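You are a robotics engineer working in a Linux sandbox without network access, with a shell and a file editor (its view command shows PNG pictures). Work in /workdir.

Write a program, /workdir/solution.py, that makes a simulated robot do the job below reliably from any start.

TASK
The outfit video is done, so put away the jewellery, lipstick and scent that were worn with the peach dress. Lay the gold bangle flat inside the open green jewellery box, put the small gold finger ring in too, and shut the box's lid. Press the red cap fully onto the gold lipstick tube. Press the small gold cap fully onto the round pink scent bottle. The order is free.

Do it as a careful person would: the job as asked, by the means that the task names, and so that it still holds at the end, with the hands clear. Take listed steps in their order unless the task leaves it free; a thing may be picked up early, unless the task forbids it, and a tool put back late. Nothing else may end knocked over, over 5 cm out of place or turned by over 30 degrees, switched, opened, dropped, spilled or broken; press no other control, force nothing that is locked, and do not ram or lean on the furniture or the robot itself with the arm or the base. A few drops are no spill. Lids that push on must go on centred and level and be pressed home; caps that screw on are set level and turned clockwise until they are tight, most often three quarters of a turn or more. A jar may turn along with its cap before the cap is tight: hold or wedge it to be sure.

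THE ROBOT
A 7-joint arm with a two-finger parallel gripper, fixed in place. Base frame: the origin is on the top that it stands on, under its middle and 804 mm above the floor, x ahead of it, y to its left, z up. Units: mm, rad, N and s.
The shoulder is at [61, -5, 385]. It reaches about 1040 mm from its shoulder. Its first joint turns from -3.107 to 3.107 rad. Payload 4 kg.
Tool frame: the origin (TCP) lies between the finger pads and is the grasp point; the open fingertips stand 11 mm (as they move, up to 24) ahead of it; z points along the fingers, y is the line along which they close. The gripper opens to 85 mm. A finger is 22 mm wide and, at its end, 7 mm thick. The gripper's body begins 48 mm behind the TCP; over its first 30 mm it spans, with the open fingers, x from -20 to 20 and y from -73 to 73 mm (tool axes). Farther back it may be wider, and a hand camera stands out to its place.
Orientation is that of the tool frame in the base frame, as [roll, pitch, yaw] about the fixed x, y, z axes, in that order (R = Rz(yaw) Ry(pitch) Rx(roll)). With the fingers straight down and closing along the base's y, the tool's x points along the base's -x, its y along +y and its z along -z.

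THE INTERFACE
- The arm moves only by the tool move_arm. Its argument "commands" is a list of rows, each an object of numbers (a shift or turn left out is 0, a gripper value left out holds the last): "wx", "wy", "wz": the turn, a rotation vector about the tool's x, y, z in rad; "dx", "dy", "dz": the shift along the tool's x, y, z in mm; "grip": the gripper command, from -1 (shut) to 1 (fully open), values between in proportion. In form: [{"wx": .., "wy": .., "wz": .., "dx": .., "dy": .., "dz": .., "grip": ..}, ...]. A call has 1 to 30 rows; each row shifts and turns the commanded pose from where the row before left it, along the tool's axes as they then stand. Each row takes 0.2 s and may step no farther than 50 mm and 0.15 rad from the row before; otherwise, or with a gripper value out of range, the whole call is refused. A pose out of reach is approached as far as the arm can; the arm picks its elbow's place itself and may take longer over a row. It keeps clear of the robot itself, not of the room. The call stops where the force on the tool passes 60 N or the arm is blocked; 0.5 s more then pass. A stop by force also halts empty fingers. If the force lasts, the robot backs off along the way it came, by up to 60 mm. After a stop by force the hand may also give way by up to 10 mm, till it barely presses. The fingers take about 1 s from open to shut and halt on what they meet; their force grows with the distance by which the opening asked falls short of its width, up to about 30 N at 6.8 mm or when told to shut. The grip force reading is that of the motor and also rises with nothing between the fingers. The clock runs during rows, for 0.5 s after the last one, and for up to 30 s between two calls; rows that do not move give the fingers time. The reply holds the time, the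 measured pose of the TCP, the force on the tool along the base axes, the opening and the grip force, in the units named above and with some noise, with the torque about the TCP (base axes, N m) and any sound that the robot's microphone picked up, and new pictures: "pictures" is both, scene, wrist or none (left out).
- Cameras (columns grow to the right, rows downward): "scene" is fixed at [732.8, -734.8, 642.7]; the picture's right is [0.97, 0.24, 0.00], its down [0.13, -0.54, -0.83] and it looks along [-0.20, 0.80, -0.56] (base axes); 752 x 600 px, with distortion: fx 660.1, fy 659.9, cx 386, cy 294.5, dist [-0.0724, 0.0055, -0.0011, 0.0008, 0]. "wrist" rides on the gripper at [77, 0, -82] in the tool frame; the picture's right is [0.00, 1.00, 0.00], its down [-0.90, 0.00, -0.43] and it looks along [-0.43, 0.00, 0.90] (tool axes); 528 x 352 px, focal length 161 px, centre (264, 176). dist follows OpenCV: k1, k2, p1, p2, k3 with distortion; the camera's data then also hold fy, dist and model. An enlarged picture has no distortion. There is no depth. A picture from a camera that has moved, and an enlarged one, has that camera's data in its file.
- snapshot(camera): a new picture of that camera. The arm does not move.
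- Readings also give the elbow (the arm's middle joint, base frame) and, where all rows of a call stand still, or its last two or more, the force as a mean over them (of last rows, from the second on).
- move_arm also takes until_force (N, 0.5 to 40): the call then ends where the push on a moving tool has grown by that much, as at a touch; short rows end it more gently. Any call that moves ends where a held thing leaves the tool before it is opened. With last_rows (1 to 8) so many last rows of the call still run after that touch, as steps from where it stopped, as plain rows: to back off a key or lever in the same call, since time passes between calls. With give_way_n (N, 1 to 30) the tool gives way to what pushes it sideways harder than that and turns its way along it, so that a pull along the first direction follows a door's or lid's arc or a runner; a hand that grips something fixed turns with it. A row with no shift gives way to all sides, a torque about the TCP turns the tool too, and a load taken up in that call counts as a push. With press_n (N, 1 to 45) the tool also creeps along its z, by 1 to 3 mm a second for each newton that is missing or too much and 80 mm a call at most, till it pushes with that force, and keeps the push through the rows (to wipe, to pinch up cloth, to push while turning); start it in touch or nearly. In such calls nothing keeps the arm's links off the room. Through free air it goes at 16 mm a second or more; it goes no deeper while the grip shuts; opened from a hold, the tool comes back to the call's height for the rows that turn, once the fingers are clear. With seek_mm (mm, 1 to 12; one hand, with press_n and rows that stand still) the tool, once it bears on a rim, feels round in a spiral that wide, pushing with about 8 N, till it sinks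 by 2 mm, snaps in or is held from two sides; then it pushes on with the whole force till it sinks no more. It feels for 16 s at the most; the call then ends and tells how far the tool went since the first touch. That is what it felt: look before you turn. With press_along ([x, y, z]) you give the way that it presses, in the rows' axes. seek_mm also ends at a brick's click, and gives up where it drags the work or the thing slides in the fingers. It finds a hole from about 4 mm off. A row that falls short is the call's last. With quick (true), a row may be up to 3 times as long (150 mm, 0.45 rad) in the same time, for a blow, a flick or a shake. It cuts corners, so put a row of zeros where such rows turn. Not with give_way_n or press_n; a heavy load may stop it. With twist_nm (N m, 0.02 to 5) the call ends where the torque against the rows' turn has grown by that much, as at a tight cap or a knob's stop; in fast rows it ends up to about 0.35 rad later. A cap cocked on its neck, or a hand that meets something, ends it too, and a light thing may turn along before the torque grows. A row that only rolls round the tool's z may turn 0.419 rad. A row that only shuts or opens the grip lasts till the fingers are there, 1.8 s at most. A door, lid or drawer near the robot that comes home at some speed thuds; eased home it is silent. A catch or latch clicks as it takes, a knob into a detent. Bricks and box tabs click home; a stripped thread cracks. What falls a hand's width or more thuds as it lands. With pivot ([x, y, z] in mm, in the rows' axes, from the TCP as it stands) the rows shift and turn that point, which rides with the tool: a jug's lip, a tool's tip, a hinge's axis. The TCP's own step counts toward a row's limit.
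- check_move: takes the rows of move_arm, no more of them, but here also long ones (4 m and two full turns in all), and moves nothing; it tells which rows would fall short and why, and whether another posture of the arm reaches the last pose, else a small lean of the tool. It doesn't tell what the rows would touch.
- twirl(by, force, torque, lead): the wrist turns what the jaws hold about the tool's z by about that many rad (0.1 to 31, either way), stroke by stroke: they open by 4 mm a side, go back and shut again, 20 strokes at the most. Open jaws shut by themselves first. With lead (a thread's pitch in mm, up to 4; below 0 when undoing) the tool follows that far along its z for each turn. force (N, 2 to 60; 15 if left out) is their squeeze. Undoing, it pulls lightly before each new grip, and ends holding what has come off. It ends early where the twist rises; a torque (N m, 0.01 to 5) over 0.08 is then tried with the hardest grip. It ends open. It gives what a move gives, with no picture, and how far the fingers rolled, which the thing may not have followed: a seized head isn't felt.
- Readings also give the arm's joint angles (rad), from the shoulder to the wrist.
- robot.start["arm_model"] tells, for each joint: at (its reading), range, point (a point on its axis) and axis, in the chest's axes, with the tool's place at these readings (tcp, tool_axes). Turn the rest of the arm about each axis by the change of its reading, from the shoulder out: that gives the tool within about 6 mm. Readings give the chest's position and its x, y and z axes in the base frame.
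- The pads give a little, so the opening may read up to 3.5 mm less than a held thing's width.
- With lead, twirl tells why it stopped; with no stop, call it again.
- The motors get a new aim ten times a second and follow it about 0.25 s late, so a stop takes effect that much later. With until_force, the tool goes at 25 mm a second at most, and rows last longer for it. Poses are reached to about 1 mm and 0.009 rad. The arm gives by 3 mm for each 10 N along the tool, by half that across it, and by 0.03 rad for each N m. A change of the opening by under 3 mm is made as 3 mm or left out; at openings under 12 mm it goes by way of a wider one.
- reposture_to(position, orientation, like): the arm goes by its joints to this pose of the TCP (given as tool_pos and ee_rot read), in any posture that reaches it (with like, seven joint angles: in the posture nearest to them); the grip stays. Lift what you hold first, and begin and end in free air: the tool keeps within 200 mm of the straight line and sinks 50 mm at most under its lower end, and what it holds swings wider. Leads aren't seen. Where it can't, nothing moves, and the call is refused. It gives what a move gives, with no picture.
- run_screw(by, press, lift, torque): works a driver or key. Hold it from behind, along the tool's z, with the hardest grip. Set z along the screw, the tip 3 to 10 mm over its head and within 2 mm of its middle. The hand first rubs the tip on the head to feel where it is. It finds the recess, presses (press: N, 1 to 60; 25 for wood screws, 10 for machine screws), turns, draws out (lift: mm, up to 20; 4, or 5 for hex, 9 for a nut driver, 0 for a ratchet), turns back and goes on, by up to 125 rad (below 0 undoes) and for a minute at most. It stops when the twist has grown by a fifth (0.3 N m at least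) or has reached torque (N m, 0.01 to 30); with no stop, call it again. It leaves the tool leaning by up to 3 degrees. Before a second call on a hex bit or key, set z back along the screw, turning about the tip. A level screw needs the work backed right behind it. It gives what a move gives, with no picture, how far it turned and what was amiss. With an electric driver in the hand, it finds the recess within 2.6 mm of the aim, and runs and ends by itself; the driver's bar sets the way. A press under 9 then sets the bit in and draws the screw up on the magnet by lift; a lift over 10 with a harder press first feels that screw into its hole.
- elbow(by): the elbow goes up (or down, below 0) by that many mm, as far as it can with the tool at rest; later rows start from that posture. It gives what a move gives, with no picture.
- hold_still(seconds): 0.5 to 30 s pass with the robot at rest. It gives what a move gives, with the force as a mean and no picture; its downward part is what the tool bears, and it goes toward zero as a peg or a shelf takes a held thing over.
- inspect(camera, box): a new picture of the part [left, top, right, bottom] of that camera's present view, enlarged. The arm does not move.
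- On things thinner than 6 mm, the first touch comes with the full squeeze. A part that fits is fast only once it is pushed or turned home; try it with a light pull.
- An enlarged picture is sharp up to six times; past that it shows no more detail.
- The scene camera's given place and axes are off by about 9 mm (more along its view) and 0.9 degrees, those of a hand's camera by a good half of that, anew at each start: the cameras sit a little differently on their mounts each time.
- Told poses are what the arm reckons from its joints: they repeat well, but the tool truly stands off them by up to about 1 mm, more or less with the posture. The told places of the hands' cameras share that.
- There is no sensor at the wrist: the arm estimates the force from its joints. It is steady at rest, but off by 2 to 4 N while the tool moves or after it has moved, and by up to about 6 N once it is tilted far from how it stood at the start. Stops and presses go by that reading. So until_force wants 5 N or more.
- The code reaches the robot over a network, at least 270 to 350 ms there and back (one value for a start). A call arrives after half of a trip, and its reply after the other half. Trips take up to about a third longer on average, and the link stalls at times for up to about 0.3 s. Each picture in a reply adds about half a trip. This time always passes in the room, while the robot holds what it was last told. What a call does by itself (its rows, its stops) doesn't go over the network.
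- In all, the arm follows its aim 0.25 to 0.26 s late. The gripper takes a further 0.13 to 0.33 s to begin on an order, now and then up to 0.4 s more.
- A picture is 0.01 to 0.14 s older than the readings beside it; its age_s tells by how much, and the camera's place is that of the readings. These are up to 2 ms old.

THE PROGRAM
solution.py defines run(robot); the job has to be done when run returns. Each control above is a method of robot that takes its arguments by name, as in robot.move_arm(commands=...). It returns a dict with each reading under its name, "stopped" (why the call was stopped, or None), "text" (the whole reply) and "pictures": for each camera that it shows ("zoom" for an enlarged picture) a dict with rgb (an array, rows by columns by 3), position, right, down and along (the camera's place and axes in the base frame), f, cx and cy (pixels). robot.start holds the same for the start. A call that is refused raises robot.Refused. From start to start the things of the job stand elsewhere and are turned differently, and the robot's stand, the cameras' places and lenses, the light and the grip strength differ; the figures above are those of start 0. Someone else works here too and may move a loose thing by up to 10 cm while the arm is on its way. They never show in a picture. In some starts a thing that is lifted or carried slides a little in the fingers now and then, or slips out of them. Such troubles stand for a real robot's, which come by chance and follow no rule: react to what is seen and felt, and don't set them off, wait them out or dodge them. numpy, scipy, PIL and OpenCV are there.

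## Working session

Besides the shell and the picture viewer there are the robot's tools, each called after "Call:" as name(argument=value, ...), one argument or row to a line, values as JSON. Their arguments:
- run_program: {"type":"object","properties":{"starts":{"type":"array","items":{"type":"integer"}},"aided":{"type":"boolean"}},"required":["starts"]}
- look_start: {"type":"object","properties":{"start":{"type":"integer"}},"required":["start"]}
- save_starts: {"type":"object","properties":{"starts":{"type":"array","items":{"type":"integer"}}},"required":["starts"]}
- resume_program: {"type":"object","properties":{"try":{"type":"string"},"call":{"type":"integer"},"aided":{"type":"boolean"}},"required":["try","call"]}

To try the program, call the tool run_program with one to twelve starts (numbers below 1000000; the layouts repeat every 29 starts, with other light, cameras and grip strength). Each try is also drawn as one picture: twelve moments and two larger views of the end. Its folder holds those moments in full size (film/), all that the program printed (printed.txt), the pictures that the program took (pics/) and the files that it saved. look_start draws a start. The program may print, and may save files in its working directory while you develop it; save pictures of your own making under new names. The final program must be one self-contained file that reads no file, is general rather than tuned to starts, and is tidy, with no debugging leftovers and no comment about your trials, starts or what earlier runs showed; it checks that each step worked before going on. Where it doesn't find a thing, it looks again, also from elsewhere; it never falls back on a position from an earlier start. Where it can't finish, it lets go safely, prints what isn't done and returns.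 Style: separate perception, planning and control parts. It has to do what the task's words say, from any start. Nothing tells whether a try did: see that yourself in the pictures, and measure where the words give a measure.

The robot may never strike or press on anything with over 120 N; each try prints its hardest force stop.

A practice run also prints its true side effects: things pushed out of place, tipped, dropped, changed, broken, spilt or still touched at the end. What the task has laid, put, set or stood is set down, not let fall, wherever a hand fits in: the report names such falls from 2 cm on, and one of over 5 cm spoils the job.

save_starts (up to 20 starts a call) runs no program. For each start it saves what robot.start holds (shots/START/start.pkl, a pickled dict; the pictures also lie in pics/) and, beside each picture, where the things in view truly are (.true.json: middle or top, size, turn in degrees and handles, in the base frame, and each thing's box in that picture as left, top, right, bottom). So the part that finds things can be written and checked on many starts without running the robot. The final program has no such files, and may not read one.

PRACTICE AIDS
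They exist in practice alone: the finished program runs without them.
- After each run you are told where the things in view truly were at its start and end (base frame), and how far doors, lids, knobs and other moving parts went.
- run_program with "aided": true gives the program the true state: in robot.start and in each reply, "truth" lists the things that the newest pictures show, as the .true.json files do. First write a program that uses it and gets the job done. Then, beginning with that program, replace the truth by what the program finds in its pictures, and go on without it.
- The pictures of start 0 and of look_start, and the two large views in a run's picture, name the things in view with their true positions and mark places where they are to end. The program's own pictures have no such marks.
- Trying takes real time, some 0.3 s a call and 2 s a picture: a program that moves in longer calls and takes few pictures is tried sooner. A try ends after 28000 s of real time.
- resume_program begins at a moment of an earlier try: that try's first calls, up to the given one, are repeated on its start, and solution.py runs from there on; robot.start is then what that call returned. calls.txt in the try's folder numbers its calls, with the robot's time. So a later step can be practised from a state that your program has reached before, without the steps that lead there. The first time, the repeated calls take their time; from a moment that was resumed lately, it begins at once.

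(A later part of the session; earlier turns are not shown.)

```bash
        if touched and self.arm.pose.p[2] > visit.pose.p[2] + 2.5:
            self.arm.go([visit.hover], 20)
            raise Setback(f"the fingers met something above the {name}")
        if name in SOCKETS:
            self.arm.settle(visit.pose, 1.0, 2)
        self.arm.grip(0)
        if abs(self.arm.opening - hold.width) > 3.8:
            self.arm.grip(hold.opening)
            self.arm.go([visit.hover], 20)
            raise Setback(f"the fingers did not close on the {name}")
        camera = self.close_up(measured, 10).pose
        self.held, self.held_look = replace(measured, pose=camera.inverse() @ measured.pose), None
        self.vacated.append(self.things.pop(name))
        self.check_grip()
        self.arm.go([visit.hover], 20)

    def set_down(self, visit):
        """From the hover, lower the held thing until it is borne; let go and draw back."""
        self.arm.settle(visit.hover, 1.0)
        touched = self.arm.feel(visit.pose.shifted(UP * -7))
        if not self.is_holding() or not touched or self.arm.pose.p[2] > visit.pose.p[2] + 10:
            raise Setback(f"the {self.held.name} did not come down where it should")
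        self.arm.follow([self.arm.pose.shifted(UP * 1.5)])
        self.let_go()
        self.arm.go([visit.hover], 20)

    def let_go(self):
        name = self.held.name
        self.things[name], self.held = self.load(self.arm.pose), None
        self.fallen.pop(name, None)
        self.arm.grip(release_opening(name))

    def placing(self, base):
        name = self.held.name
        _, visit = plan_placing(name, self.grip, self.spots(name), self.room_at(base, name))
        if visit is None:
            self.put_back()
            raise Setback(f"the {name} cannot be put in its place with this grip")
        return visit

    def put_back(self):
        """Set the held thing down where it was taken from."""
        name, place = self.held.name, self.vacated[-1].pose
        _, visit = plan_visit([(0, place)], self.grip, self.body, self.room(), 30, slanted=False)
        if visit is None:
            raise Setback(f"the {name} cannot be put back")
        self.travel(visit.hover)
        self.set_down(visit)
        if name in SOCKETS:
            self.fallen[name] = 0.0

    def fetch(self, name, base):
        """Measure the thing `base`, and take the thing that goes there."""
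        def transfer():
            return plan_transfer(self.things[name], self.room(name), self.spots(name), self.room_at(base, name))

        if not self.held and name not in self.things:
            self.locate(name)
        self.locate(base)
        self.measure(base, (self.placing(base) if self.held else transfer()[1]).pose.R)
        if not self.held:
            self.take(self.locate(name), transfer()[0])

    def stand_up(self, name):
        """Turn a fallen cap, grip by grip, until it stands on its mouth."""
        for _ in range(5):
            cap = self.locate(name)
            if cap.axis[2] > 0.7:
                del self.fallen[name]
                return
            spots = [cap.middle] * bool(cap.middle[2] < self.table + 30)
            spots += [thing.middle for thing in self.vacated if thing.middle[2] < self.table + 25]
            _, visits = plan_righting(cap, self.room(name), spots)
            if visits is None:
                raise Setback(f"the hand cannot take the {name} as it lies")
            self.take(cap, visits[0])
            self.travel(visits[1].hover)
            self.set_down(visits[1])
            self.fallen[name] = 0.0
        raise Setback(f"the {name} does not stand upright")

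    # ---- the steps ----

    def stow(self, name):
        """Lay the bangle or the ring in the box."""
        self.fetch(name, BOX)
        box, visit = self.things[BOX], self.placing(BOX)
        if outside(box, self.load(self.arm.pose).middle) > 0:
            gate = plan_gate(visit.hover, self.load(visit.hover), box, self.arm.pose, self.body, self.room_at(BOX, name))
            self.travel(gate)
            self.check_unmoved(box, 5)
            self.check_grip()
            self.arm.go([visit.hover], 15)
        else:
            self.travel(visit.hover)
        self.set_down(visit)
        self.things[name] = Thing(name, level([*self.things[name].middle[:2], box.pose.p[2] + BOX_FLOOR]))
        if not lies_in(self.measure(name, self.arm.pose.R), box):
            raise Setback(f"the {name} does not lie flat in the box")

    def shut_lid(self):
        box = self.locate(BOX)
        if box.lid > 0.05:
            self.arm.grip(KNOB_WIDTH + 16)
            box = self.measure(BOX, plan_closing(box, self.room(BOX, *HOOPS))[0].R)
            above, first, *arc = plan_closing(box, self.room(BOX, *HOOPS))
            self.travel(above)
            self.arm.settle(above, 0.7)
            if self.arm.feel(first):
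                raise Setback("the fingers met the lid")
            self.arm.settle(first, 0.7, 2)
            self.arm.grip(0)
            if abs(self.arm.opening - KNOB_WIDTH) > 4.5:
                self.arm.grip(KNOB_WIDTH + 16)
                raise Setback("the fingers did not close on the knob")
            self.arm.follow(arc[:-2], 5)
            self.arm.feel(arc[-1].shifted(UP * -3), 3)
            self.things[BOX] = replace(box, lid=0.0)
            self.arm.grip(KNOB_WIDTH + 16)
            self.arm.go([self.arm.pose.shifted(UP * 50)], 20)
        if self.measure(BOX, self.arm.pose.R).lid > 0.05:
            raise Setback("the lid is not shut")

    def cap(self, name):
        """Press a cap onto the thing that it belongs to."""
        socket = SOCKETS[name]
        if name in self.fallen:
            if self.held:
                self.put_back()
            self.stand_up(name)
        self.fetch(name, socket.base)
        base, visit = self.things[socket.base], self.placing(socket.base)
        self.travel(visit.hover.shifted(-45 * bearing(heading_of(visit.hover.R))))
        self.check_unmoved(base, 2)
        self.arm.go([visit.hover], 20)
        view = self.check_grip()
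        mouth = view.pose.apply(self.held.pose.p)
        home = self.arm.pose.shifted(base.pose.apply(UP * socket.home) - mouth)
        rim = home.p[2] + socket.rim - socket.home
        for offset in [(0, 0), (0.7, 0), (-0.7, 0), (0, 0.7), (0, -0.7), (1.5, 0), (-1.5, 0)]:
            line = home.shifted(turn(UP * heading_of(home.R)) @ [*offset, 0])
            self.arm.settle(line.shifted(UP * (rim + 4 - line.p[2])), 0.35)
            outcome = self.arm.press(line, rim, home.p[2])
            if outcome != "rim":
                break
            self.arm.go([self.arm.pose.shifted(UP * 8)])
        else:
            self.arm.go([visit.hover], 20)
            self.put_back()
            raise Setback(f"the {name} catches on the rim")
        self.arm.follow([self.arm.pose.shifted(UP * 0.3 * max(0, self.arm.push - 3))])
        self.let_go()
        self.arm.go([self.arm.pose.shifted(UP * 45)], 20)
        if outcome != "home":
            raise Setback(f"the {name} did not snap on")

    def recover(self):
        """After a setback: note a thing that has left the hand, and get the hand clear."""
        if self.held and not self.is_holding():
            name, place = self.held.name, self.load(self.arm.pose).middle
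            self.things[name], self.held = Thing(name, level([*place[:2], self.table])), None
            self.fallen[name] = place[2] - self.table
        lowest = self.arm.pose.apply(self.body)[:, 2].min()
        self.arm.follow([self.arm.pose.shifted(UP * max(0, self.table + CLUTTER_HEIGHT - lowest))], 20)

    def attempt(self, step, *arguments):
        """Do a step, retrying after setbacks; tells whether it got done."""
        for _ in range(ATTEMPTS):
            try:
                self.arm.unwind()
                step(*arguments)
                return True
            except Setback as setback:
                print(f"Setback: {setback}.")
                self.recover()
        return False


def run(robot):
    job = Job(robot)
    job.attempt(job.get_bearings)
    done = {"the bangle is not in the box": job.attempt(job.stow, BANGLE),
            "the ring is not in the box": job.attempt(job.stow, RING)}
    done |= {"the lid is not shut": all(done.values()) and job.attempt(job.shut_lid),
             "the lipstick is not capped": job.attempt(job.cap, RED_CAP),
             "the scent is not capped": job.attempt(job.cap, GOLD_CAP)}
    left = [what for what, succeeded in done.items() if not succeeded]
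    print("Not done: " + "; ".join(left) + "." if left else "All done.")
E
python - <<'E'
def sub(f,a,b,n=1):
    s=open(f).read(); assert s.count(a)>=1,(f,a); open(f,'w').write(s.replace(a,b,n))
G='/workdir/src/g_job.py'
sub(G,"        self.unsure = set()       # fallen things that have not been looked at since\n","")
sub(G,"        if not self.held and name not in self.things:\n","        if not self.held and (name not in self.things or name in self.fallen):\n")
D='/workdir/dev/debug.py'
sub(D,"['locate','measure','calibrate','pick','set_down','stow','shut_lid','cap','recover']","['locate','search','measure','calibrate','take','set_down','stow','shut_lid','cap','recover','stand_up','put_back']")
sub(D,"r=f(*a,**k); v=r[1] if isinstance(r,tuple) else r\n        if v is not None:","r=f(*a,**k); vs=r if name=='plan_transfer' else (r[1] or ())\n        for v in vs if len(a)<4 or name=='plan_transfer' else ():")
sub(D,"'cost %.2f'%r[0] if isinstance(r,tuple) else '')","'cost %.2f'%r[0] if name!='plan_transfer' else '')")
sub(D,"_wrapf('plan_placing')","_wrapf('plan_righting')")
sub(D,"""            if k in('move_arm'""","""            job=_STATE.get('job')
            if job and job.held and 'tool_pos' in r:
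                e=_STATE['truth'].get(_TN[job.held.name])
                if e and e[1]==_STATE['n']:
                    rel=tool_pose(r).local(e[0]['centre']); o=_STATE.get('rel')
                    if o is None or o[0]!=len(job.vacated) or np.linalg.norm(rel-o[1])>1.8: _log('   #%d REL'%_STATE['n'],job.held.name,rel,'believed',job.load(ORIGIN).middle,'tilt',e[0].get('tilt'),'' if o is None or o[0]!=len(job.vacated) else 'SLID'); _STATE['rel']=(len(job.vacated),rel)
            if k in('move_arm'""")
sub(D,"if o and (np.linalg.norm(np.subtract","if o and not (_STATE.get('job') and _STATE['job'].held and _TN[_STATE['job'].held.name]==t['name']) and (np.linalg.norm(np.subtract")
sub(D,"    def g(self,*a,**k):\n","    def g(self,*a,**k):\n        if isinstance(self,Job): _STATE['job']=self\n")
sub(D,"_detect=detect","""_interpret=interpret
def interpret(views,*a):
    global fit
    f=fit; fit=_fit
    try: t=_interpret(views,*a)
    finally: fit=f
    _pk.dump(([(v.rgb,v.pose.p,v.pose.R,v.f,v.centre) for v in views],a[0],a[1][0].name,[(g.pose.p,g.pose.R) for g in a[1]],[(g.name,g.pose.p,g.pose.R,g.lid) for g in a[2]],_STATE['truth'].get(_TN[a[1][0].name])),open('i%03d.pkl'%_STATE['n'],'wb'))
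    _log('   #%d interpret'%_STATE['n'],t and (t.middle,'axis',t.axis,_err(t)))
    if t: _overlay(views[-1],t,'i'+t.name)
    return t
_detect=detect""")
sub('/workdir/dev/plan1.py',"v=plan_transfer(th[n],r1,spots,r2)","v=plan_transfer(th[n],r1,spots,r2)[0]")
sub('/workdir/dev/plan1.py',"            plan_route(v.hover,twist_of(v.hover),w.hover,body,Room.among(z0,oth(n)))\n","""            gate=w.hover if base else plan_gate(w.hover,Thing(n,w.hover@grip.inverse()),th[BOX],v.hover,body,r2)
            rt=plan_route(v.hover,twist_of(v.hover),gate,body,Room.among(z0,oth(n)),th[BOX]); ps=np.array([p.p for p in [v.hover]+rt])
            o.append('len %d top %d out %d gate %s'%(np.linalg.norm(np.diff(ps,axis=0),axis=1).sum(),ps[:,2].max(),outside(th[BOX],ps).min(),th[BOX].pose.local(gate.p)[:2].round().astype(int) if not base else ''))
            th[n]=Thing(n,w.pose@grip.inverse()); continue
""")
E
dev/build.sh; export OMP_NUM_THREADS=1; (timeout 550 python dev/plan1.py "range(0,29,2)" > /tmp/p1 2>&1 & timeout 550 python dev/plan1.py "range(1,29,2)" > /tmp/p2 2>&1; wait); sort -n /tmp/p1 /tmp/p2 | sed 's/lid[^|]*|//' | cut -c1-185
```

```text
1737 solution.py
 0 len 381 top 106 out 53 gate [-108  -66] | len 199 top 106 out 24 gate [-80 -81] |  len 127 top 120 out 143 gate  | len 137 top 116 out 296 gate  2s
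 1 len 176 top 106 out 62 gate [-112  104] | len 341 top 106 out 26 gate [-80  53] |  len 367 top 120 out 67 gate  | len 176 top 116 out 274 gate  1s
 2 len 235 top 106 out 53 gate [-108  -66] | len 231 top 106 out 25 gate [-80 -43] |  len 113 top 120 out 109 gate  | len 132 top 116 out 295 gate  1s
 3 len 269 top 106 out 62 gate [-112 -104] | len 228 top 106 out 26 gate [-80 -53] |  len 104 top 121 out 138 gate  | len 220 top 115 out 374 gate  2s
 4 len 176 top 106 out 59 gate [-113  -17] | len 118 top 106 out 25 gate [-80 -15] |  len 100 top 120 out 377 gate  | len 163 top 116 out 148 gate  2s
 5 len 279 top 106 out 53 gate [-108  -66] | len 181 top 106 out 25 gate [-80 -81] |  len 155 top 120 out 236 gate  | len 116 top 116 out 222 gate  2s
 6 len 293 top 106 out 53 gate [-108  -66] | len 152 top 106 out 26 gate [-80 -81] |  len 279 top 120 out 82 gate  | len 211 top 116 out 342 gate  1s
 7 len 308 top 106 out 25 gate [-73 -95] | len 352 top 106 out 25 gate [-80 -81] |  len 356 top 120 out 50 gate  | len 225 top 116 out 332 gate  2s
 8 len 327 top 110 out 80 gate [  17 -160] | len 503 top 110 out 24 gate [ -21 -104] |  len 164 top 123 out 199 gate  | len 219 top 120 out 327 gate  2s
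 9 len 286 top 106 out 59 gate [-113  -17] | len 164 top 106 out 25 gate [-80  14] |  len 309 top 120 out 46 gate  | len 184 top 116 out 388 gate  1s
10 len 228 top 106 out 53 gate [-108  -66] | len 152 top 106 out 26 gate [-80 -14] |  len 170 top 120 out 140 gate  | len 131 top 115 out 352 gate  1s
11 len 293 top 106 out 83 gate [-88 156] | len 495 top 106 out 26 gate [-80  53] | lid  0.4/ 0 0.3/ 0 1s
12 len 453 top 140 out 25 gate [-73  95] | len 596 top 110 out 0 gate [-80  14] |  len 262 top 125 out 101 gate  | len 211 top 118 out 298 gate  6s
13 len 143 top 106 out 80 gate [-34 160] | len 243 top 106 out 25 gate [-80  15] |  len 187 top 120 out 260 gate  | len 190 top 116 out 262 gate  1s
14 len 465 top 108 out 51 gate [-105  -11] | len 470 top 136 out 8 gate [-80  45] |  len 204 top 121 out 402 gate  | len 163 top 116 out 69 gate  5s
15 len 333 top 140 out 80 gate [  17 -160] | len 625 top 222 out 0 gate [-80 -15] |  len 203 top 123 out 83 gate  | len 249 top 120 out 96 gate  6s
16 len 495 top 106 out 25 gate [-73  95] | len 397 top 106 out 22 gate [-80  81] |  len 184 top 121 out 89 gate  | len 186 top 116 out 356 gate  2s
17 len 450 top 136 out 25 gate [-73  95] | len 774 top 216 out 0 gate [-80 -15] |  len 113 top 120 out 119 gate  | len 196 top 115 out 421 gate  7s
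18 len 491 top 111 out 53 gate [-107  -66] | len 260 top 110 out 26 gate [-80 -81] |  len 231 top 125 out 62 gate  | len 222 top 120 out 459 gate  3s
19 len 696 top 106 out 25 gate [-73  95] | len 782 top 216 out 0 gate [-80  43] |  len 517 top 151 out 48 gate  | len 284 top 116 out 289 gate  8s
20 len 318 top 106 out 25 gate [-71 -98] | len 458 top 106 out 26 gate [-80 -83] |  len 127 top 121 out 63 gate  | len 157 top 116 out 464 gate  2s
21 len 442 top 106 out 25 gate [-73 -95] | len 294 top 106 out 24 gate [-80 -81] |  len 431 top 151 out 32 gate  | len 236 top 115 out 486 gate  4s
22 len 545 top 110 out 25 gate [-71  98] | len 384 top 110 out 27 gate [-80  87] |  len 188 top 125 out 109 gate  | len 231 top 118 out 347 gate  4s
23 len 251 top 106 out 59 gate [-113   17] | len 193 top 106 out 26 gate [-80 -14] |  len 153 top 120 out 147 gate  | len 276 top 116 out 177 gate  2s
24 len 375 top 106 out 25 gate [-73 -95] | len 324 top 106 out 23 gate [-80 -81] |  len 200 top 120 out 100 gate  | len 142 top 116 out 324 gate  3s
25 len 136 top 106 out 80 gate [-34 160] | len 153 top 106 out 26 gate [-80  53] |  len 304 top 120 out 59 gate  | len 273 top 116 out 181 gate  1s
26 len 128 top 106 out 50 gate [-112  104] | len 135 top 106 out 25 gate [-80 -14] |  len 188 top 120 out 118 gate  | len 152 top 115 out 342 gate  2s
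27 len 240 top 106 out 59 gate [-113  -17] | len 171 top 106 out 25 gate [-80 -15] |  len 145 top 120 out 71 gate  | len 155 top 115 out 392 gate  1s
28 len 797 top 106 out 22 gate [-73  95] | len 682 top 106 out 28 gate [-16 108] | lid -0.1/25-0.1/ 8 6s
```

```bash
cd /workdir; ls; wc -l src/*.py; cat dev/build.sh
```

```text
dev
pics
runs
shots
solution.py
src
start0
   23 src/a_head.py
  183 src/b_shapes.py
  269 src/c_vision.py
  185 src/d_cameras.py
  471 src/e_planning.py
  114 src/f_control.py
  404 src/g_job.py
 1649 total
#!/bin/bash
cd /workdir; cat src/[a-z]_*.py > solution.py; [ "$1" = final ] || cat dev/debug.py >> solution.py; python -m pyflakes solution.py 2>/dev/null; python -c "import ast;ast.parse(open('solution.py').read())"; wc -l solution.py
```

```bash
cd /workdir; cat src/a_head.py src/b_shapes.py
```

```text
"""Put the bangle and the ring into the jewellery box, shut it, and cap the lipstick and the scent.

Parts: shapes and geometry, perception, planning, control, and the job that ties them together.
Units are mm, rad and N; places are in the base frame unless a name says otherwise.
"""
import copy
import itertools
from dataclasses import dataclass, replace
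from functools import cached_property, lru_cache

import cv2
import numpy as np
from scipy.optimize import least_squares
from scipy.spatial import cKDTree
from scipy.spatial.transform import Rotation

UP = np.array([0.0, 0.0, 1.0])


class Setback(Exception):
    """A step did not work out; the job looks again and retries."""


# ======================================================================================
# Geometry and the shapes of the things
# ======================================================================================

def turn(vector):
    return Rotation.from_rotvec(vector).as_matrix()


def angle_between(a, b):
    """The size of the turn from one orientation to another."""
    return Rotation.from_matrix(a.T @ b).magnitude()


def wrap(angle):
    return (angle + np.pi) % (2 * np.pi) - np.pi


def bearing(angle):
    return np.array([np.cos(angle), np.sin(angle), 0.0])


def flat_distance(a, b):
    return float(np.hypot(a[0] - b[0], a[1] - b[1]))


@dataclass(frozen=True)
class Pose:
    """A place and an orientation, whose columns are the axes."""
    p: np.ndarray
    R: np.ndarray

    def apply(self, points):
        return np.asarray(points) @ self.R.T + self.p

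    def local(self, points):
        return (np.asarray(points) - self.p) @ self.R

    def shifted(self, by):
        return Pose(self.p + by, self.R)

    def inverse(self):
        return Pose(-self.R.T @ self.p, self.R.T)

    def __matmul__(self, other):
        return Pose(self.apply(other.p), self.R @ other.R)


ORIGIN = Pose(np.zeros(3), np.eye(3))


def level(place, yaw=0.0):
    return Pose(np.asarray(place, float), turn(UP * yaw))


def tool_pose(reading):
    return Pose(np.array(reading["tool_pos"], float), Rotation.from_euler("xyz", reading["ee_rot"]).as_matrix())


def lathe(*profile):
    """Points of a round solid about z, from its (radius, height) pairs."""
    circle = np.array([bearing(a) for a in np.linspace(0, 2 * np.pi, 40, endpoint=False)])
    return np.vstack([circle * radius + UP * height for radius, height in profile])


def block(low, high, bevel=0.0):
    """Corner points of a block with bevelled edges."""
    corners = np.array(list(itertools.product(*zip(low, high))), float)
    inward = np.sign(corners.mean(0) - corners) * bevel
    return np.vstack([corners + inward * (1 - axis) for axis in np.eye(3)])


def hoop(radius, wire, pieces=16):
    """Convex pieces of a hoop that lies on z = 0."""
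    around = np.linspace(0, 2 * np.pi, 12, endpoint=False)
    cuts = [np.outer(radius + wire * np.cos(around), bearing(a)) + np.outer(wire + wire * np.sin(around), UP)
            for a in np.linspace(0, 2 * np.pi, pieces + 1)]
    return [np.vstack(pair) for pair in zip(cuts, cuts[1:])]


BOX_HALF = np.array([54.0, 79.2])
BOX_INNER_HALF = np.array([46.0, 70.0])
BOX_HEIGHT = 50.0
BOX_FLOOR = 6.0
HINGE = np.array([55.0, 0.0, 51.0])
LID_FRONT = -62.5
LID_TOP = 59.5
LID_OPEN = np.radians(100)
KNOB = np.array([-40.0, 0.0, LID_TOP])
KNOB_WIDTH = 14

BANGLE, RING, BOX = "bangle", "ring", "jewellery box"
LIPSTICK, RED_CAP, BOTTLE, GOLD_CAP = "lipstick", "red cap", "scent bottle", "gold cap"
HOOPS = (BANGLE, RING)


@dataclass(frozen=True)
class Socket:
    """Where a cap goes: the thing that takes it, and heights on that thing."""
    base: str
    rim: float            # where the cap's mouth meets the part that guides it
    home: float           # where the mouth is once the cap is on


SOCKETS = {RED_CAP: Socket(LIPSTICK, 45.5, 28.5), GOLD_CAP: Socket(BOTTLE, 67.5, 56.0)}

# Each thing as convex, coloured parts; its origin is the middle of its foot.
SHAPES = {
    BOX: [("green", block([*-BOX_HALF, 0], [*BOX_HALF, BOX_HEIGHT], 1.5)),
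          ("green", block([LID_FRONT, -BOX_HALF[1], HINGE[2]], [*BOX_HALF, LID_TOP], 1.5)),
          ("gold", lathe((4.5, 0), (6.9, 11), (6.3, 13), (4.4, 14)) + KNOB)],
    BOTTLE: [("pink", lathe((21, 4), (23, 10), (22, 44), (19, 52))),
             ("gold", lathe((7.1, 55.1), (7.1, 66.4)))],
    LIPSTICK: [("gold", lathe((9.3, 0), (9.3, 27.9))),
               ("gold", lathe((7.5, 27.9), (7.5, 44.8))),
               ("red", lathe((5.8, 44.8), (5.8, 57.8), (0.5, 61.6)))],
    RED_CAP: [("red", lathe((9.6, 0), (9.6, 38.7), (9.1, 39.2)))],
    BANGLE: [("gold", piece) for piece in hoop(32.6, 2.8, 16)],
    GOLD_CAP: [("gold", lathe((10.5, 0), (10.5, 20.0), (10.0, 20.5)))],
    RING: [("gold", piece) for piece in hoop(10.5, 1.9, 12)],
}


@dataclass(frozen=True)
class Thing:
    """A thing of the job at a pose. `lid` is the opening angle of the box."""
    name: str
    pose: Pose
    lid: float = LID_OPEN

    @cached_property
    def height(self):
        return max(points[:, 2].max() for _, points in SHAPES[self.name])

    @cached_property
    def radius(self):
        return max(np.hypot(points[:, 0], points[:, 1]).max() for _, points in SHAPES[self.name])

    @property
    def axis(self):
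        return self.pose.R[:, 2]

    @property
    def middle(self):
        return self.pose.apply(UP * self.height / 2)

    @property
    def lid_pose(self):
        """Takes points of the shut lid to where they are now."""
        swing = turn([0, self.lid, 0])
        return self.pose @ Pose(HINGE - swing @ HINGE, swing)

    def parts(self):
        frames = [self.pose] * len(SHAPES[self.name])
        if self.name == BOX:
            frames[1:] = [self.lid_pose] * 2
        return [(colour, frame.apply(points)) for frame, (colour, points) in zip(frames, SHAPES[self.name])]

    def blocks(self):
        """Blocks that hold the thing, as (frame, low corner, high corner); the box's leave its inside free."""
        shapes = [points for _, points in SHAPES[self.name]]
        if self.name != BOX:
            frames = [level(np.zeros(3), np.arctan2(*points.mean(0)[1::-1])) for points in shapes]
            shapes = [frame.local(points) for frame, points in zip(frames, shapes)]
            return [(self.pose @ frame, points.min(0), points.max(0)) for frame, points in zip(frames, shapes)]
        (x, y), (inner_x, inner_y), z = BOX_HALF + 1, BOX_INNER_HALF, BOX_HEIGHT
        walls = [((-x, -y, 0), (-inner_x, y, z)), ((inner_x, -y, 0), (x, y, z)),
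                 ((-x, -y, 0), (x, -inner_y, z)), ((-x, inner_y, 0), (x, y, z))]
        lid = [(self.lid_pose, points.min(0), points.max(0)) for points in shapes[1:]]
        return [(self.pose, *np.array(pair)) for pair in walls] + lid

    def points(self):
        return np.vstack([points for _, points in self.parts()])

    def nudged(self, by):
        """The thing shifted by[:3], turned about its middle by[3:6], and its lid swung by[6]."""
        swing = turn(by[3:6])
        pose = Pose(self.middle + by[:3] + swing @ (self.pose.p - self.middle), swing @ self.pose.R)
        return Thing(self.name, pose, self.lid + by[6])

    def shifted(self, by):
        return replace(self, pose=self.pose.shifted(by))
```

```bash
cd /workdir; cat src/c_vision.py
```

```text
# ======================================================================================
# Perception
# ======================================================================================

# How far a colour's tint has to drop across an outline for that to count as an edge.
EDGE_CONTRAST = {"gold": 0.13, "red": 0.2, "pink": 0.2, "green": 0.12}


class View:
    """A picture without distortion, and the camera that took it."""

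    def __init__(self, rgb, pose, f, centre):
        self.rgb, self.pose, self.f, self.centre = rgb, pose, f, np.asarray(centre, float)

    @classmethod
    def of(cls, picture):
        rgb, f, cx, cy = picture["rgb"], picture["f"], picture["cx"], picture["cy"]
        if "dist" in picture:
            lens = np.array([[f, 0, cx], [0, picture.get("fy", f), cy], [0, 0, 1]])
            ideal = np.array([[f, 0, cx], [0, f, cy], [0, 0, 1]])
            rgb = cv2.undistort(rgb, lens, np.asarray(picture["dist"], float), None, ideal)
        axes = Rotation.from_matrix(np.column_stack([picture["right"], picture["down"], picture["along"]]))
        return cls(rgb, Pose(np.asarray(picture["position"], float), axes.as_matrix()), f, (cx - 0.5, cy - 0.5))

    @classmethod
    def joined(cls, tiles):
        """One view from equally enlarged parts of a camera's picture."""
        centre = np.max([tile.centre for tile in tiles], axis=0)
        corners = [np.round(centre - tile.centre).astype(int) for tile in tiles]
        width, height = np.max(corners, axis=0) + tiles[0].size
        rgb = np.zeros((height, width, 3), np.uint8)
        for tile, (left, top) in zip(tiles, corners):
            rgb[top:top + tile.size[1], left:left + tile.size[0]] = tile.rgb
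        return cls(rgb, tiles[0].pose, tiles[0].f, centre)

    @property
    def size(self):
        return np.array(self.rgb.shape[1::-1])

    def placed(self, pose):
        """The same picture with the camera's pose given in another frame."""
        view = copy.copy(self)
        view.pose = pose
        return view

    def project(self, points):
        local = self.pose.local(points)
        return self.centre + self.f * local[..., :2] / np.maximum(local[..., 2:], 1e-3)

    def depth(self, point):
        return self.pose.local(point)[2]

    def contains(self, pixels, margin=0):
        return np.all((pixels >= margin) & (pixels <= self.size - 1 - margin), axis=-1)

    def at_height(self, pixel, z):
        """Where the ray of a pixel comes down to a height; None if it does not."""
        ray = self.pose.R @ np.append((np.asarray(pixel) - self.centre) / self.f, 1)
        if ray[2] > -0.1 or z > self.pose.p[2]:
            return None
        return self.pose.p + ray * (z - self.pose.p[2]) / ray[2]

    @cached_property
    def tints(self):
        """For each colour a map that grows with likeness to it, whatever the brightness."""
        light = np.log(cv2.GaussianBlur(self.rgb.astype(np.float32), (0, 0), 0.7) + 12)
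        warm, yellow = light[..., 0] - light[..., 1], light[..., 1] - light[..., 2]
        return {"gold": yellow, "red": warm, "pink": warm - yellow, "green": -warm}

    @cached_property
    def colours(self):
        """For each colour a map from 0 to 1 of how surely a pixel has it."""
        def ramp(values, low, high):
            return np.clip((values - low) / (high - low), 0, 1)

        def around(values):
            small = cv2.resize(values, None, fx=1 / 8, fy=1 / 8, interpolation=cv2.INTER_AREA)
            small = cv2.medianBlur(np.clip(small * 100 + 100, 0, 255).astype(np.uint8), 25)
            return (cv2.resize(small, tuple(self.size)).astype(np.float32) - 100) / 100

        warm, yellow, pink = self.tints["red"], self.tints["gold"], self.tints["pink"]
        return {"gold": ramp(yellow - around(yellow), 0.08, 0.26) * ramp(yellow, 0.25, 0.45) * ramp(-pink, -0.05, 0.15),
                "red": ramp(warm, 0.55, 0.8) * ramp(pink, 0.3, 0.6),
                "pink": ramp(pink, 0.25, 0.45) * ramp(-yellow, -0.2, -0.05) * ramp(warm, 0.2, 0.35),
                "green": ramp(-warm, -0.04, 0.08)}


def paint(view, thing, corner, size):
    """Masks, by colour, of the visible parts of a thing in a window of the view."""
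    parts = sorted(thing.parts(), key=lambda part: -np.linalg.norm(part[1].mean(0) - view.pose.p))
    masks = {colour: np.zeros(size[::-1], np.uint8) for colour, _ in parts}
    for colour, points in parts:
        hull = cv2.convexHull(np.round((view.project(points) - corner) * 16).astype(np.int32))
        for name, mask in masks.items():
            cv2.fillConvexPoly(mask, hull, 255 * (name == colour), cv2.LINE_8, 4)
    return {colour: mask > 0 for colour, mask in masks.items()}


def stencil(view, thing):
    """Weights, by colour, that sum a colour inside a thing's outline less that around it; and their corner."""
    pixels = view.project(thing.points())
    extent = np.ptp(pixels, axis=0)
    if extent.max() < 6 or extent.max() > view.size.max():
        return None, None
    rim = int(np.clip(0.12 * extent.min(), 2, 12))
    corner = np.floor(pixels.min(0)).astype(int) - rim - 1
    masks = paint(view, thing, corner, tuple(np.ceil(extent).astype(int) + 2 * rim + 3))
    whole = np.any(list(masks.values()), axis=0)
    near = cv2.distanceTransform((~whole).astype(np.uint8), cv2.DIST_L2, 3)
    band = (near > 1) & (near <= rim + 1)
    shares = {colour: np.sqrt(mask.sum()) for colour, mask in masks.items() if mask.any()}
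    weights = {colour: (masks[colour] / masks[colour].sum() - band / band.sum()) * share / sum(shares.values())
               for colour, share in shares.items()}
    return {colour: weight.astype(np.float32) for colour, weight in weights.items()}, corner


def window(image, corner, size):
    """A part of an image, with zeros where it lies outside."""
    shift = np.float32([[1, 0, -corner[0]], [0, 1, -corner[1]]])
    return cv2.warpAffine(image, shift, (int(size[0]), int(size[1])), flags=cv2.INTER_NEAREST)


def match(view, colours, thing, reach):
    """Slide a thing level by up to `reach` pixels to where it fits the colours best: (score, thing)."""
    weights, corner = stencil(view, thing)
    if weights is None:
        return 0.0, thing
    size = np.array(next(iter(weights.values())).shape[::-1]) + 2 * reach
    scores = sum(cv2.matchTemplate(window(colours[colour], corner - reach, size), weight, cv2.TM_CCORR)
                 for colour, weight in weights.items())
    _, score, _, best = cv2.minMaxLoc(scores)
    middle = view.at_height(view.project(thing.middle) + best - reach, thing.middle[2])
    return (0.0, thing) if middle is None else (score, thing.shifted(middle - thing.middle))


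def detect(view, colours, guesses, allowed, keep=3):
    """The best places, as (score, thing), for a thing that stands in one of the guessed attitudes."""
    cell = 32
    main = colours[SHAPES[guesses[0].name][0][0]]
    mass = cv2.boxFilter(main, -1, (2 * cell, 2 * cell), normalize=False)
    found = []
    for pixel in itertools.product(*(range(cell, side + cell, 2 * cell) for side in view.size)):
        pixel = np.minimum(pixel, view.size - 1)
        if mass[pixel[1], pixel[0]] < 10:
            continue
        for guess in guesses:
            middle = view.at_height(pixel, guess.middle[2])
            if middle is not None and allowed(middle, 2 * cell * view.depth(middle) / view.f):
                score, thing = match(view, colours, guess.shifted(middle - guess.middle), cell + 4)
                if score > 0.15:
                    found.append((score, thing))
    found = [match(view, colours, thing, 8) for _, thing in sorted(found, key=lambda hit: -hit[0])[:8 * keep]]
    best = []
    for score, thing in sorted(found, key=lambda hit: -hit[0]):
        if allowed(thing.middle, 0) and all(flat_distance(thing.middle, other.middle) > thing.radius for _, other in best):
            best.append((score, thing))
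    return best[:keep]


@dataclass
class Outline:
    """Points on the predicted outline of a thing, and the edges that the picture shows near them."""
    ends: np.ndarray      # pairs of indices into the thing's points
    along: np.ndarray     # how far each outline point lies from the first to the second
    normals: np.ndarray
    edges: np.ndarray
    seen: np.ndarray      # whether an edge was found
    trust: np.ndarray

    def misfit(self, pixels):
        points = pixels[self.ends[:, 0]] * (1 - self.along[:, None]) + pixels[self.ends[:, 1]] * self.along[:, None]
        return np.sum((points - self.edges) * self.normals, axis=1)


def find_edges(tint, points, normals, reach, contrast):
    """Along each normal, where the tint drops most clearly near the point: (offsets, found)."""
    offsets = np.arange(-reach - 3, reach + 3.01, 0.5)
    grid = (points[:, None] + offsets[None, :, None] * normals[:, None]).astype(np.float32)
    profile = cv2.remap(tint, grid[..., 0], grid[..., 1], cv2.INTER_LINEAR, borderMode=cv2.BORDER_REPLICATE)
    drop = profile[:, :-10] - profile[:, 10:]
    slope = profile[:, 3:-7] - profile[:, 7:-3]
    offsets = offsets[5:-5]
    merit = np.minimum(slope, 2 * contrast) + 0.3 * slope
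    merit *= (1 - 0.5 * (offsets / (reach + 1)) ** 2) * (drop > contrast)
    peaks = (slope[:, 1:-1] >= slope[:, :-2]) & (slope[:, 1:-1] > slope[:, 2:])
    merit = merit[:, 1:-1] * peaks
    rows, best = np.arange(len(points)), merit.argmax(1) + 1
    before, at, after = (slope[rows, best + k] for k in (-1, 0, 1))
    shift = (before - after) / np.minimum(before - 2 * at + after, -1e-6) / 2
    return offsets[best] + 0.5 * np.clip(shift, -1, 1), merit.max(1) > 0.4 * contrast


def trace(view, thing, reach, screens):
    """The Outline of a thing, left out where its own parts or the `screens` (convex point sets) hide it."""
    parts = thing.parts()
    starts = np.cumsum([0] + [len(points) for _, points in parts])
    parts += [(None, points) for points in screens if view.pose.local(points)[:, 2].min() > 5]
    pixels = [view.project(points) for _, points in parts]
    ranges = [np.linalg.norm(points.mean(0) - view.pose.p) for _, points in parts]
    hulls = [cv2.convexHull(p.astype(np.float32), returnPoints=False)[:, 0] for p in pixels]
    sides = []
    for p, hull in zip(pixels, hulls):
        step = p[np.roll(hull, -1)] - p[hull]
        length = np.maximum(np.linalg.norm(step, axis=1), 1e-9)
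        sides.append((p[hull], step, length, step[:, ::-1] * [1, -1] / length[:, None]))
    pieces = []
    for k, (colour, _) in enumerate(parts[:len(starts) - 1]):
        first, step, length, normal = sides[k]
        total = np.append(0, np.cumsum(length))
        marks = np.arange(1.0, total[-1], max(2.5, total[-1] / 300))
        side = np.searchsorted(total, marks) - 1
        along = (marks - total[side]) / length[side]
        points = first[side] + step[side] * along[:, None]
        shown = view.contains(points, 3)
        for j, (other, _) in enumerate(parts):
            if j != k and (other == colour or ranges[j] < ranges[k]):
                beyond = points + 1.5 * normal[side]
                shown &= np.max(beyond @ sides[j][3].T - np.sum(sides[j][0] * sides[j][3], axis=1), axis=1) > 0.3
        if shown.any():
            side, along, points = side[shown], along[shown], points[shown]
            offsets, seen = find_edges(view.tints[colour], points, normal[side], reach, EDGE_CONTRAST[colour])
            ends = np.column_stack([hulls[k][side], np.roll(hulls[k], -1)[side]]) + starts[k]
            # Glass has no crisp outline: its colour tells the bottle, but only the neck places it.
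            trust = np.full(len(seen), 0.002 if colour == "pink" else 0.2)
            pieces.append((ends, along, normal[side], points + offsets[:, None] * normal[side], seen, trust))
    return Outline(*map(np.concatenate, zip(*pieces))) if pieces else None


@dataclass
class Fit:
    thing: Thing
    support: float        # the share of the outline that lies on an edge, in the view where that is least


def fit(views, thing, freedom, slack, screens=()):
    """Move a thing until its outline lies on the edges of the views.

    `freedom` is how far it may be off in each value of Thing.nudged (0 holds that value), and `slack` how
    far its outline may be off at first.
    """
    spread = np.pad(np.array(freedom, float), (0, 7 - len(freedom)))
    units = np.diag(spread)[spread > 0]
    scales = [view.f / max(view.depth(thing.middle), 20) for view in views]

    def misfits(values):
        points = thing.nudged(values @ units).points()
        return [outline.misfit(view.project(points)) for view, outline in zip(views, outlines)]

    values = np.zeros(len(units))
    for reach in [*np.geomspace(slack, 0.4, 6), 0.4]:
        reaches = [max(2.5, reach * scale) for scale in scales]
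        outlines = [trace(view, thing.nudged(values @ units), pixels, screens) for view, pixels in zip(views, reaches)]
        if not all(outline and outline.seen.any() for outline in outlines):
            return Fit(thing, 0.0)
        seen = np.concatenate([outline.seen for outline in outlines])
        widths = np.repeat(reaches, [len(outline.seen) for outline in outlines]) / 3
        trust = np.concatenate([outline.trust for outline in outlines])[seen]
        for _ in range(3):
            errors, *probes = [(np.concatenate(misfits(values + step)) / widths)[seen]
                               for step in [0, *1e-3 * np.eye(len(values))]]
            slopes = (np.column_stack(probes) - errors[:, None]) / 1e-3
            weights = trust / (1 + errors ** 2)
            normal = slopes.T @ (slopes * weights[:, None]) + np.eye(len(values))
            values = values - np.linalg.solve(normal, slopes.T @ (weights * errors) + values)
    support = min(np.average(outline.seen & (np.abs(errors) < max(1.5, 0.7 * scale)), weights=outline.trust)
                  for outline, errors, scale in zip(outlines, misfits(values), scales))
    return Fit(thing.nudged(values @ units), float(support))
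```

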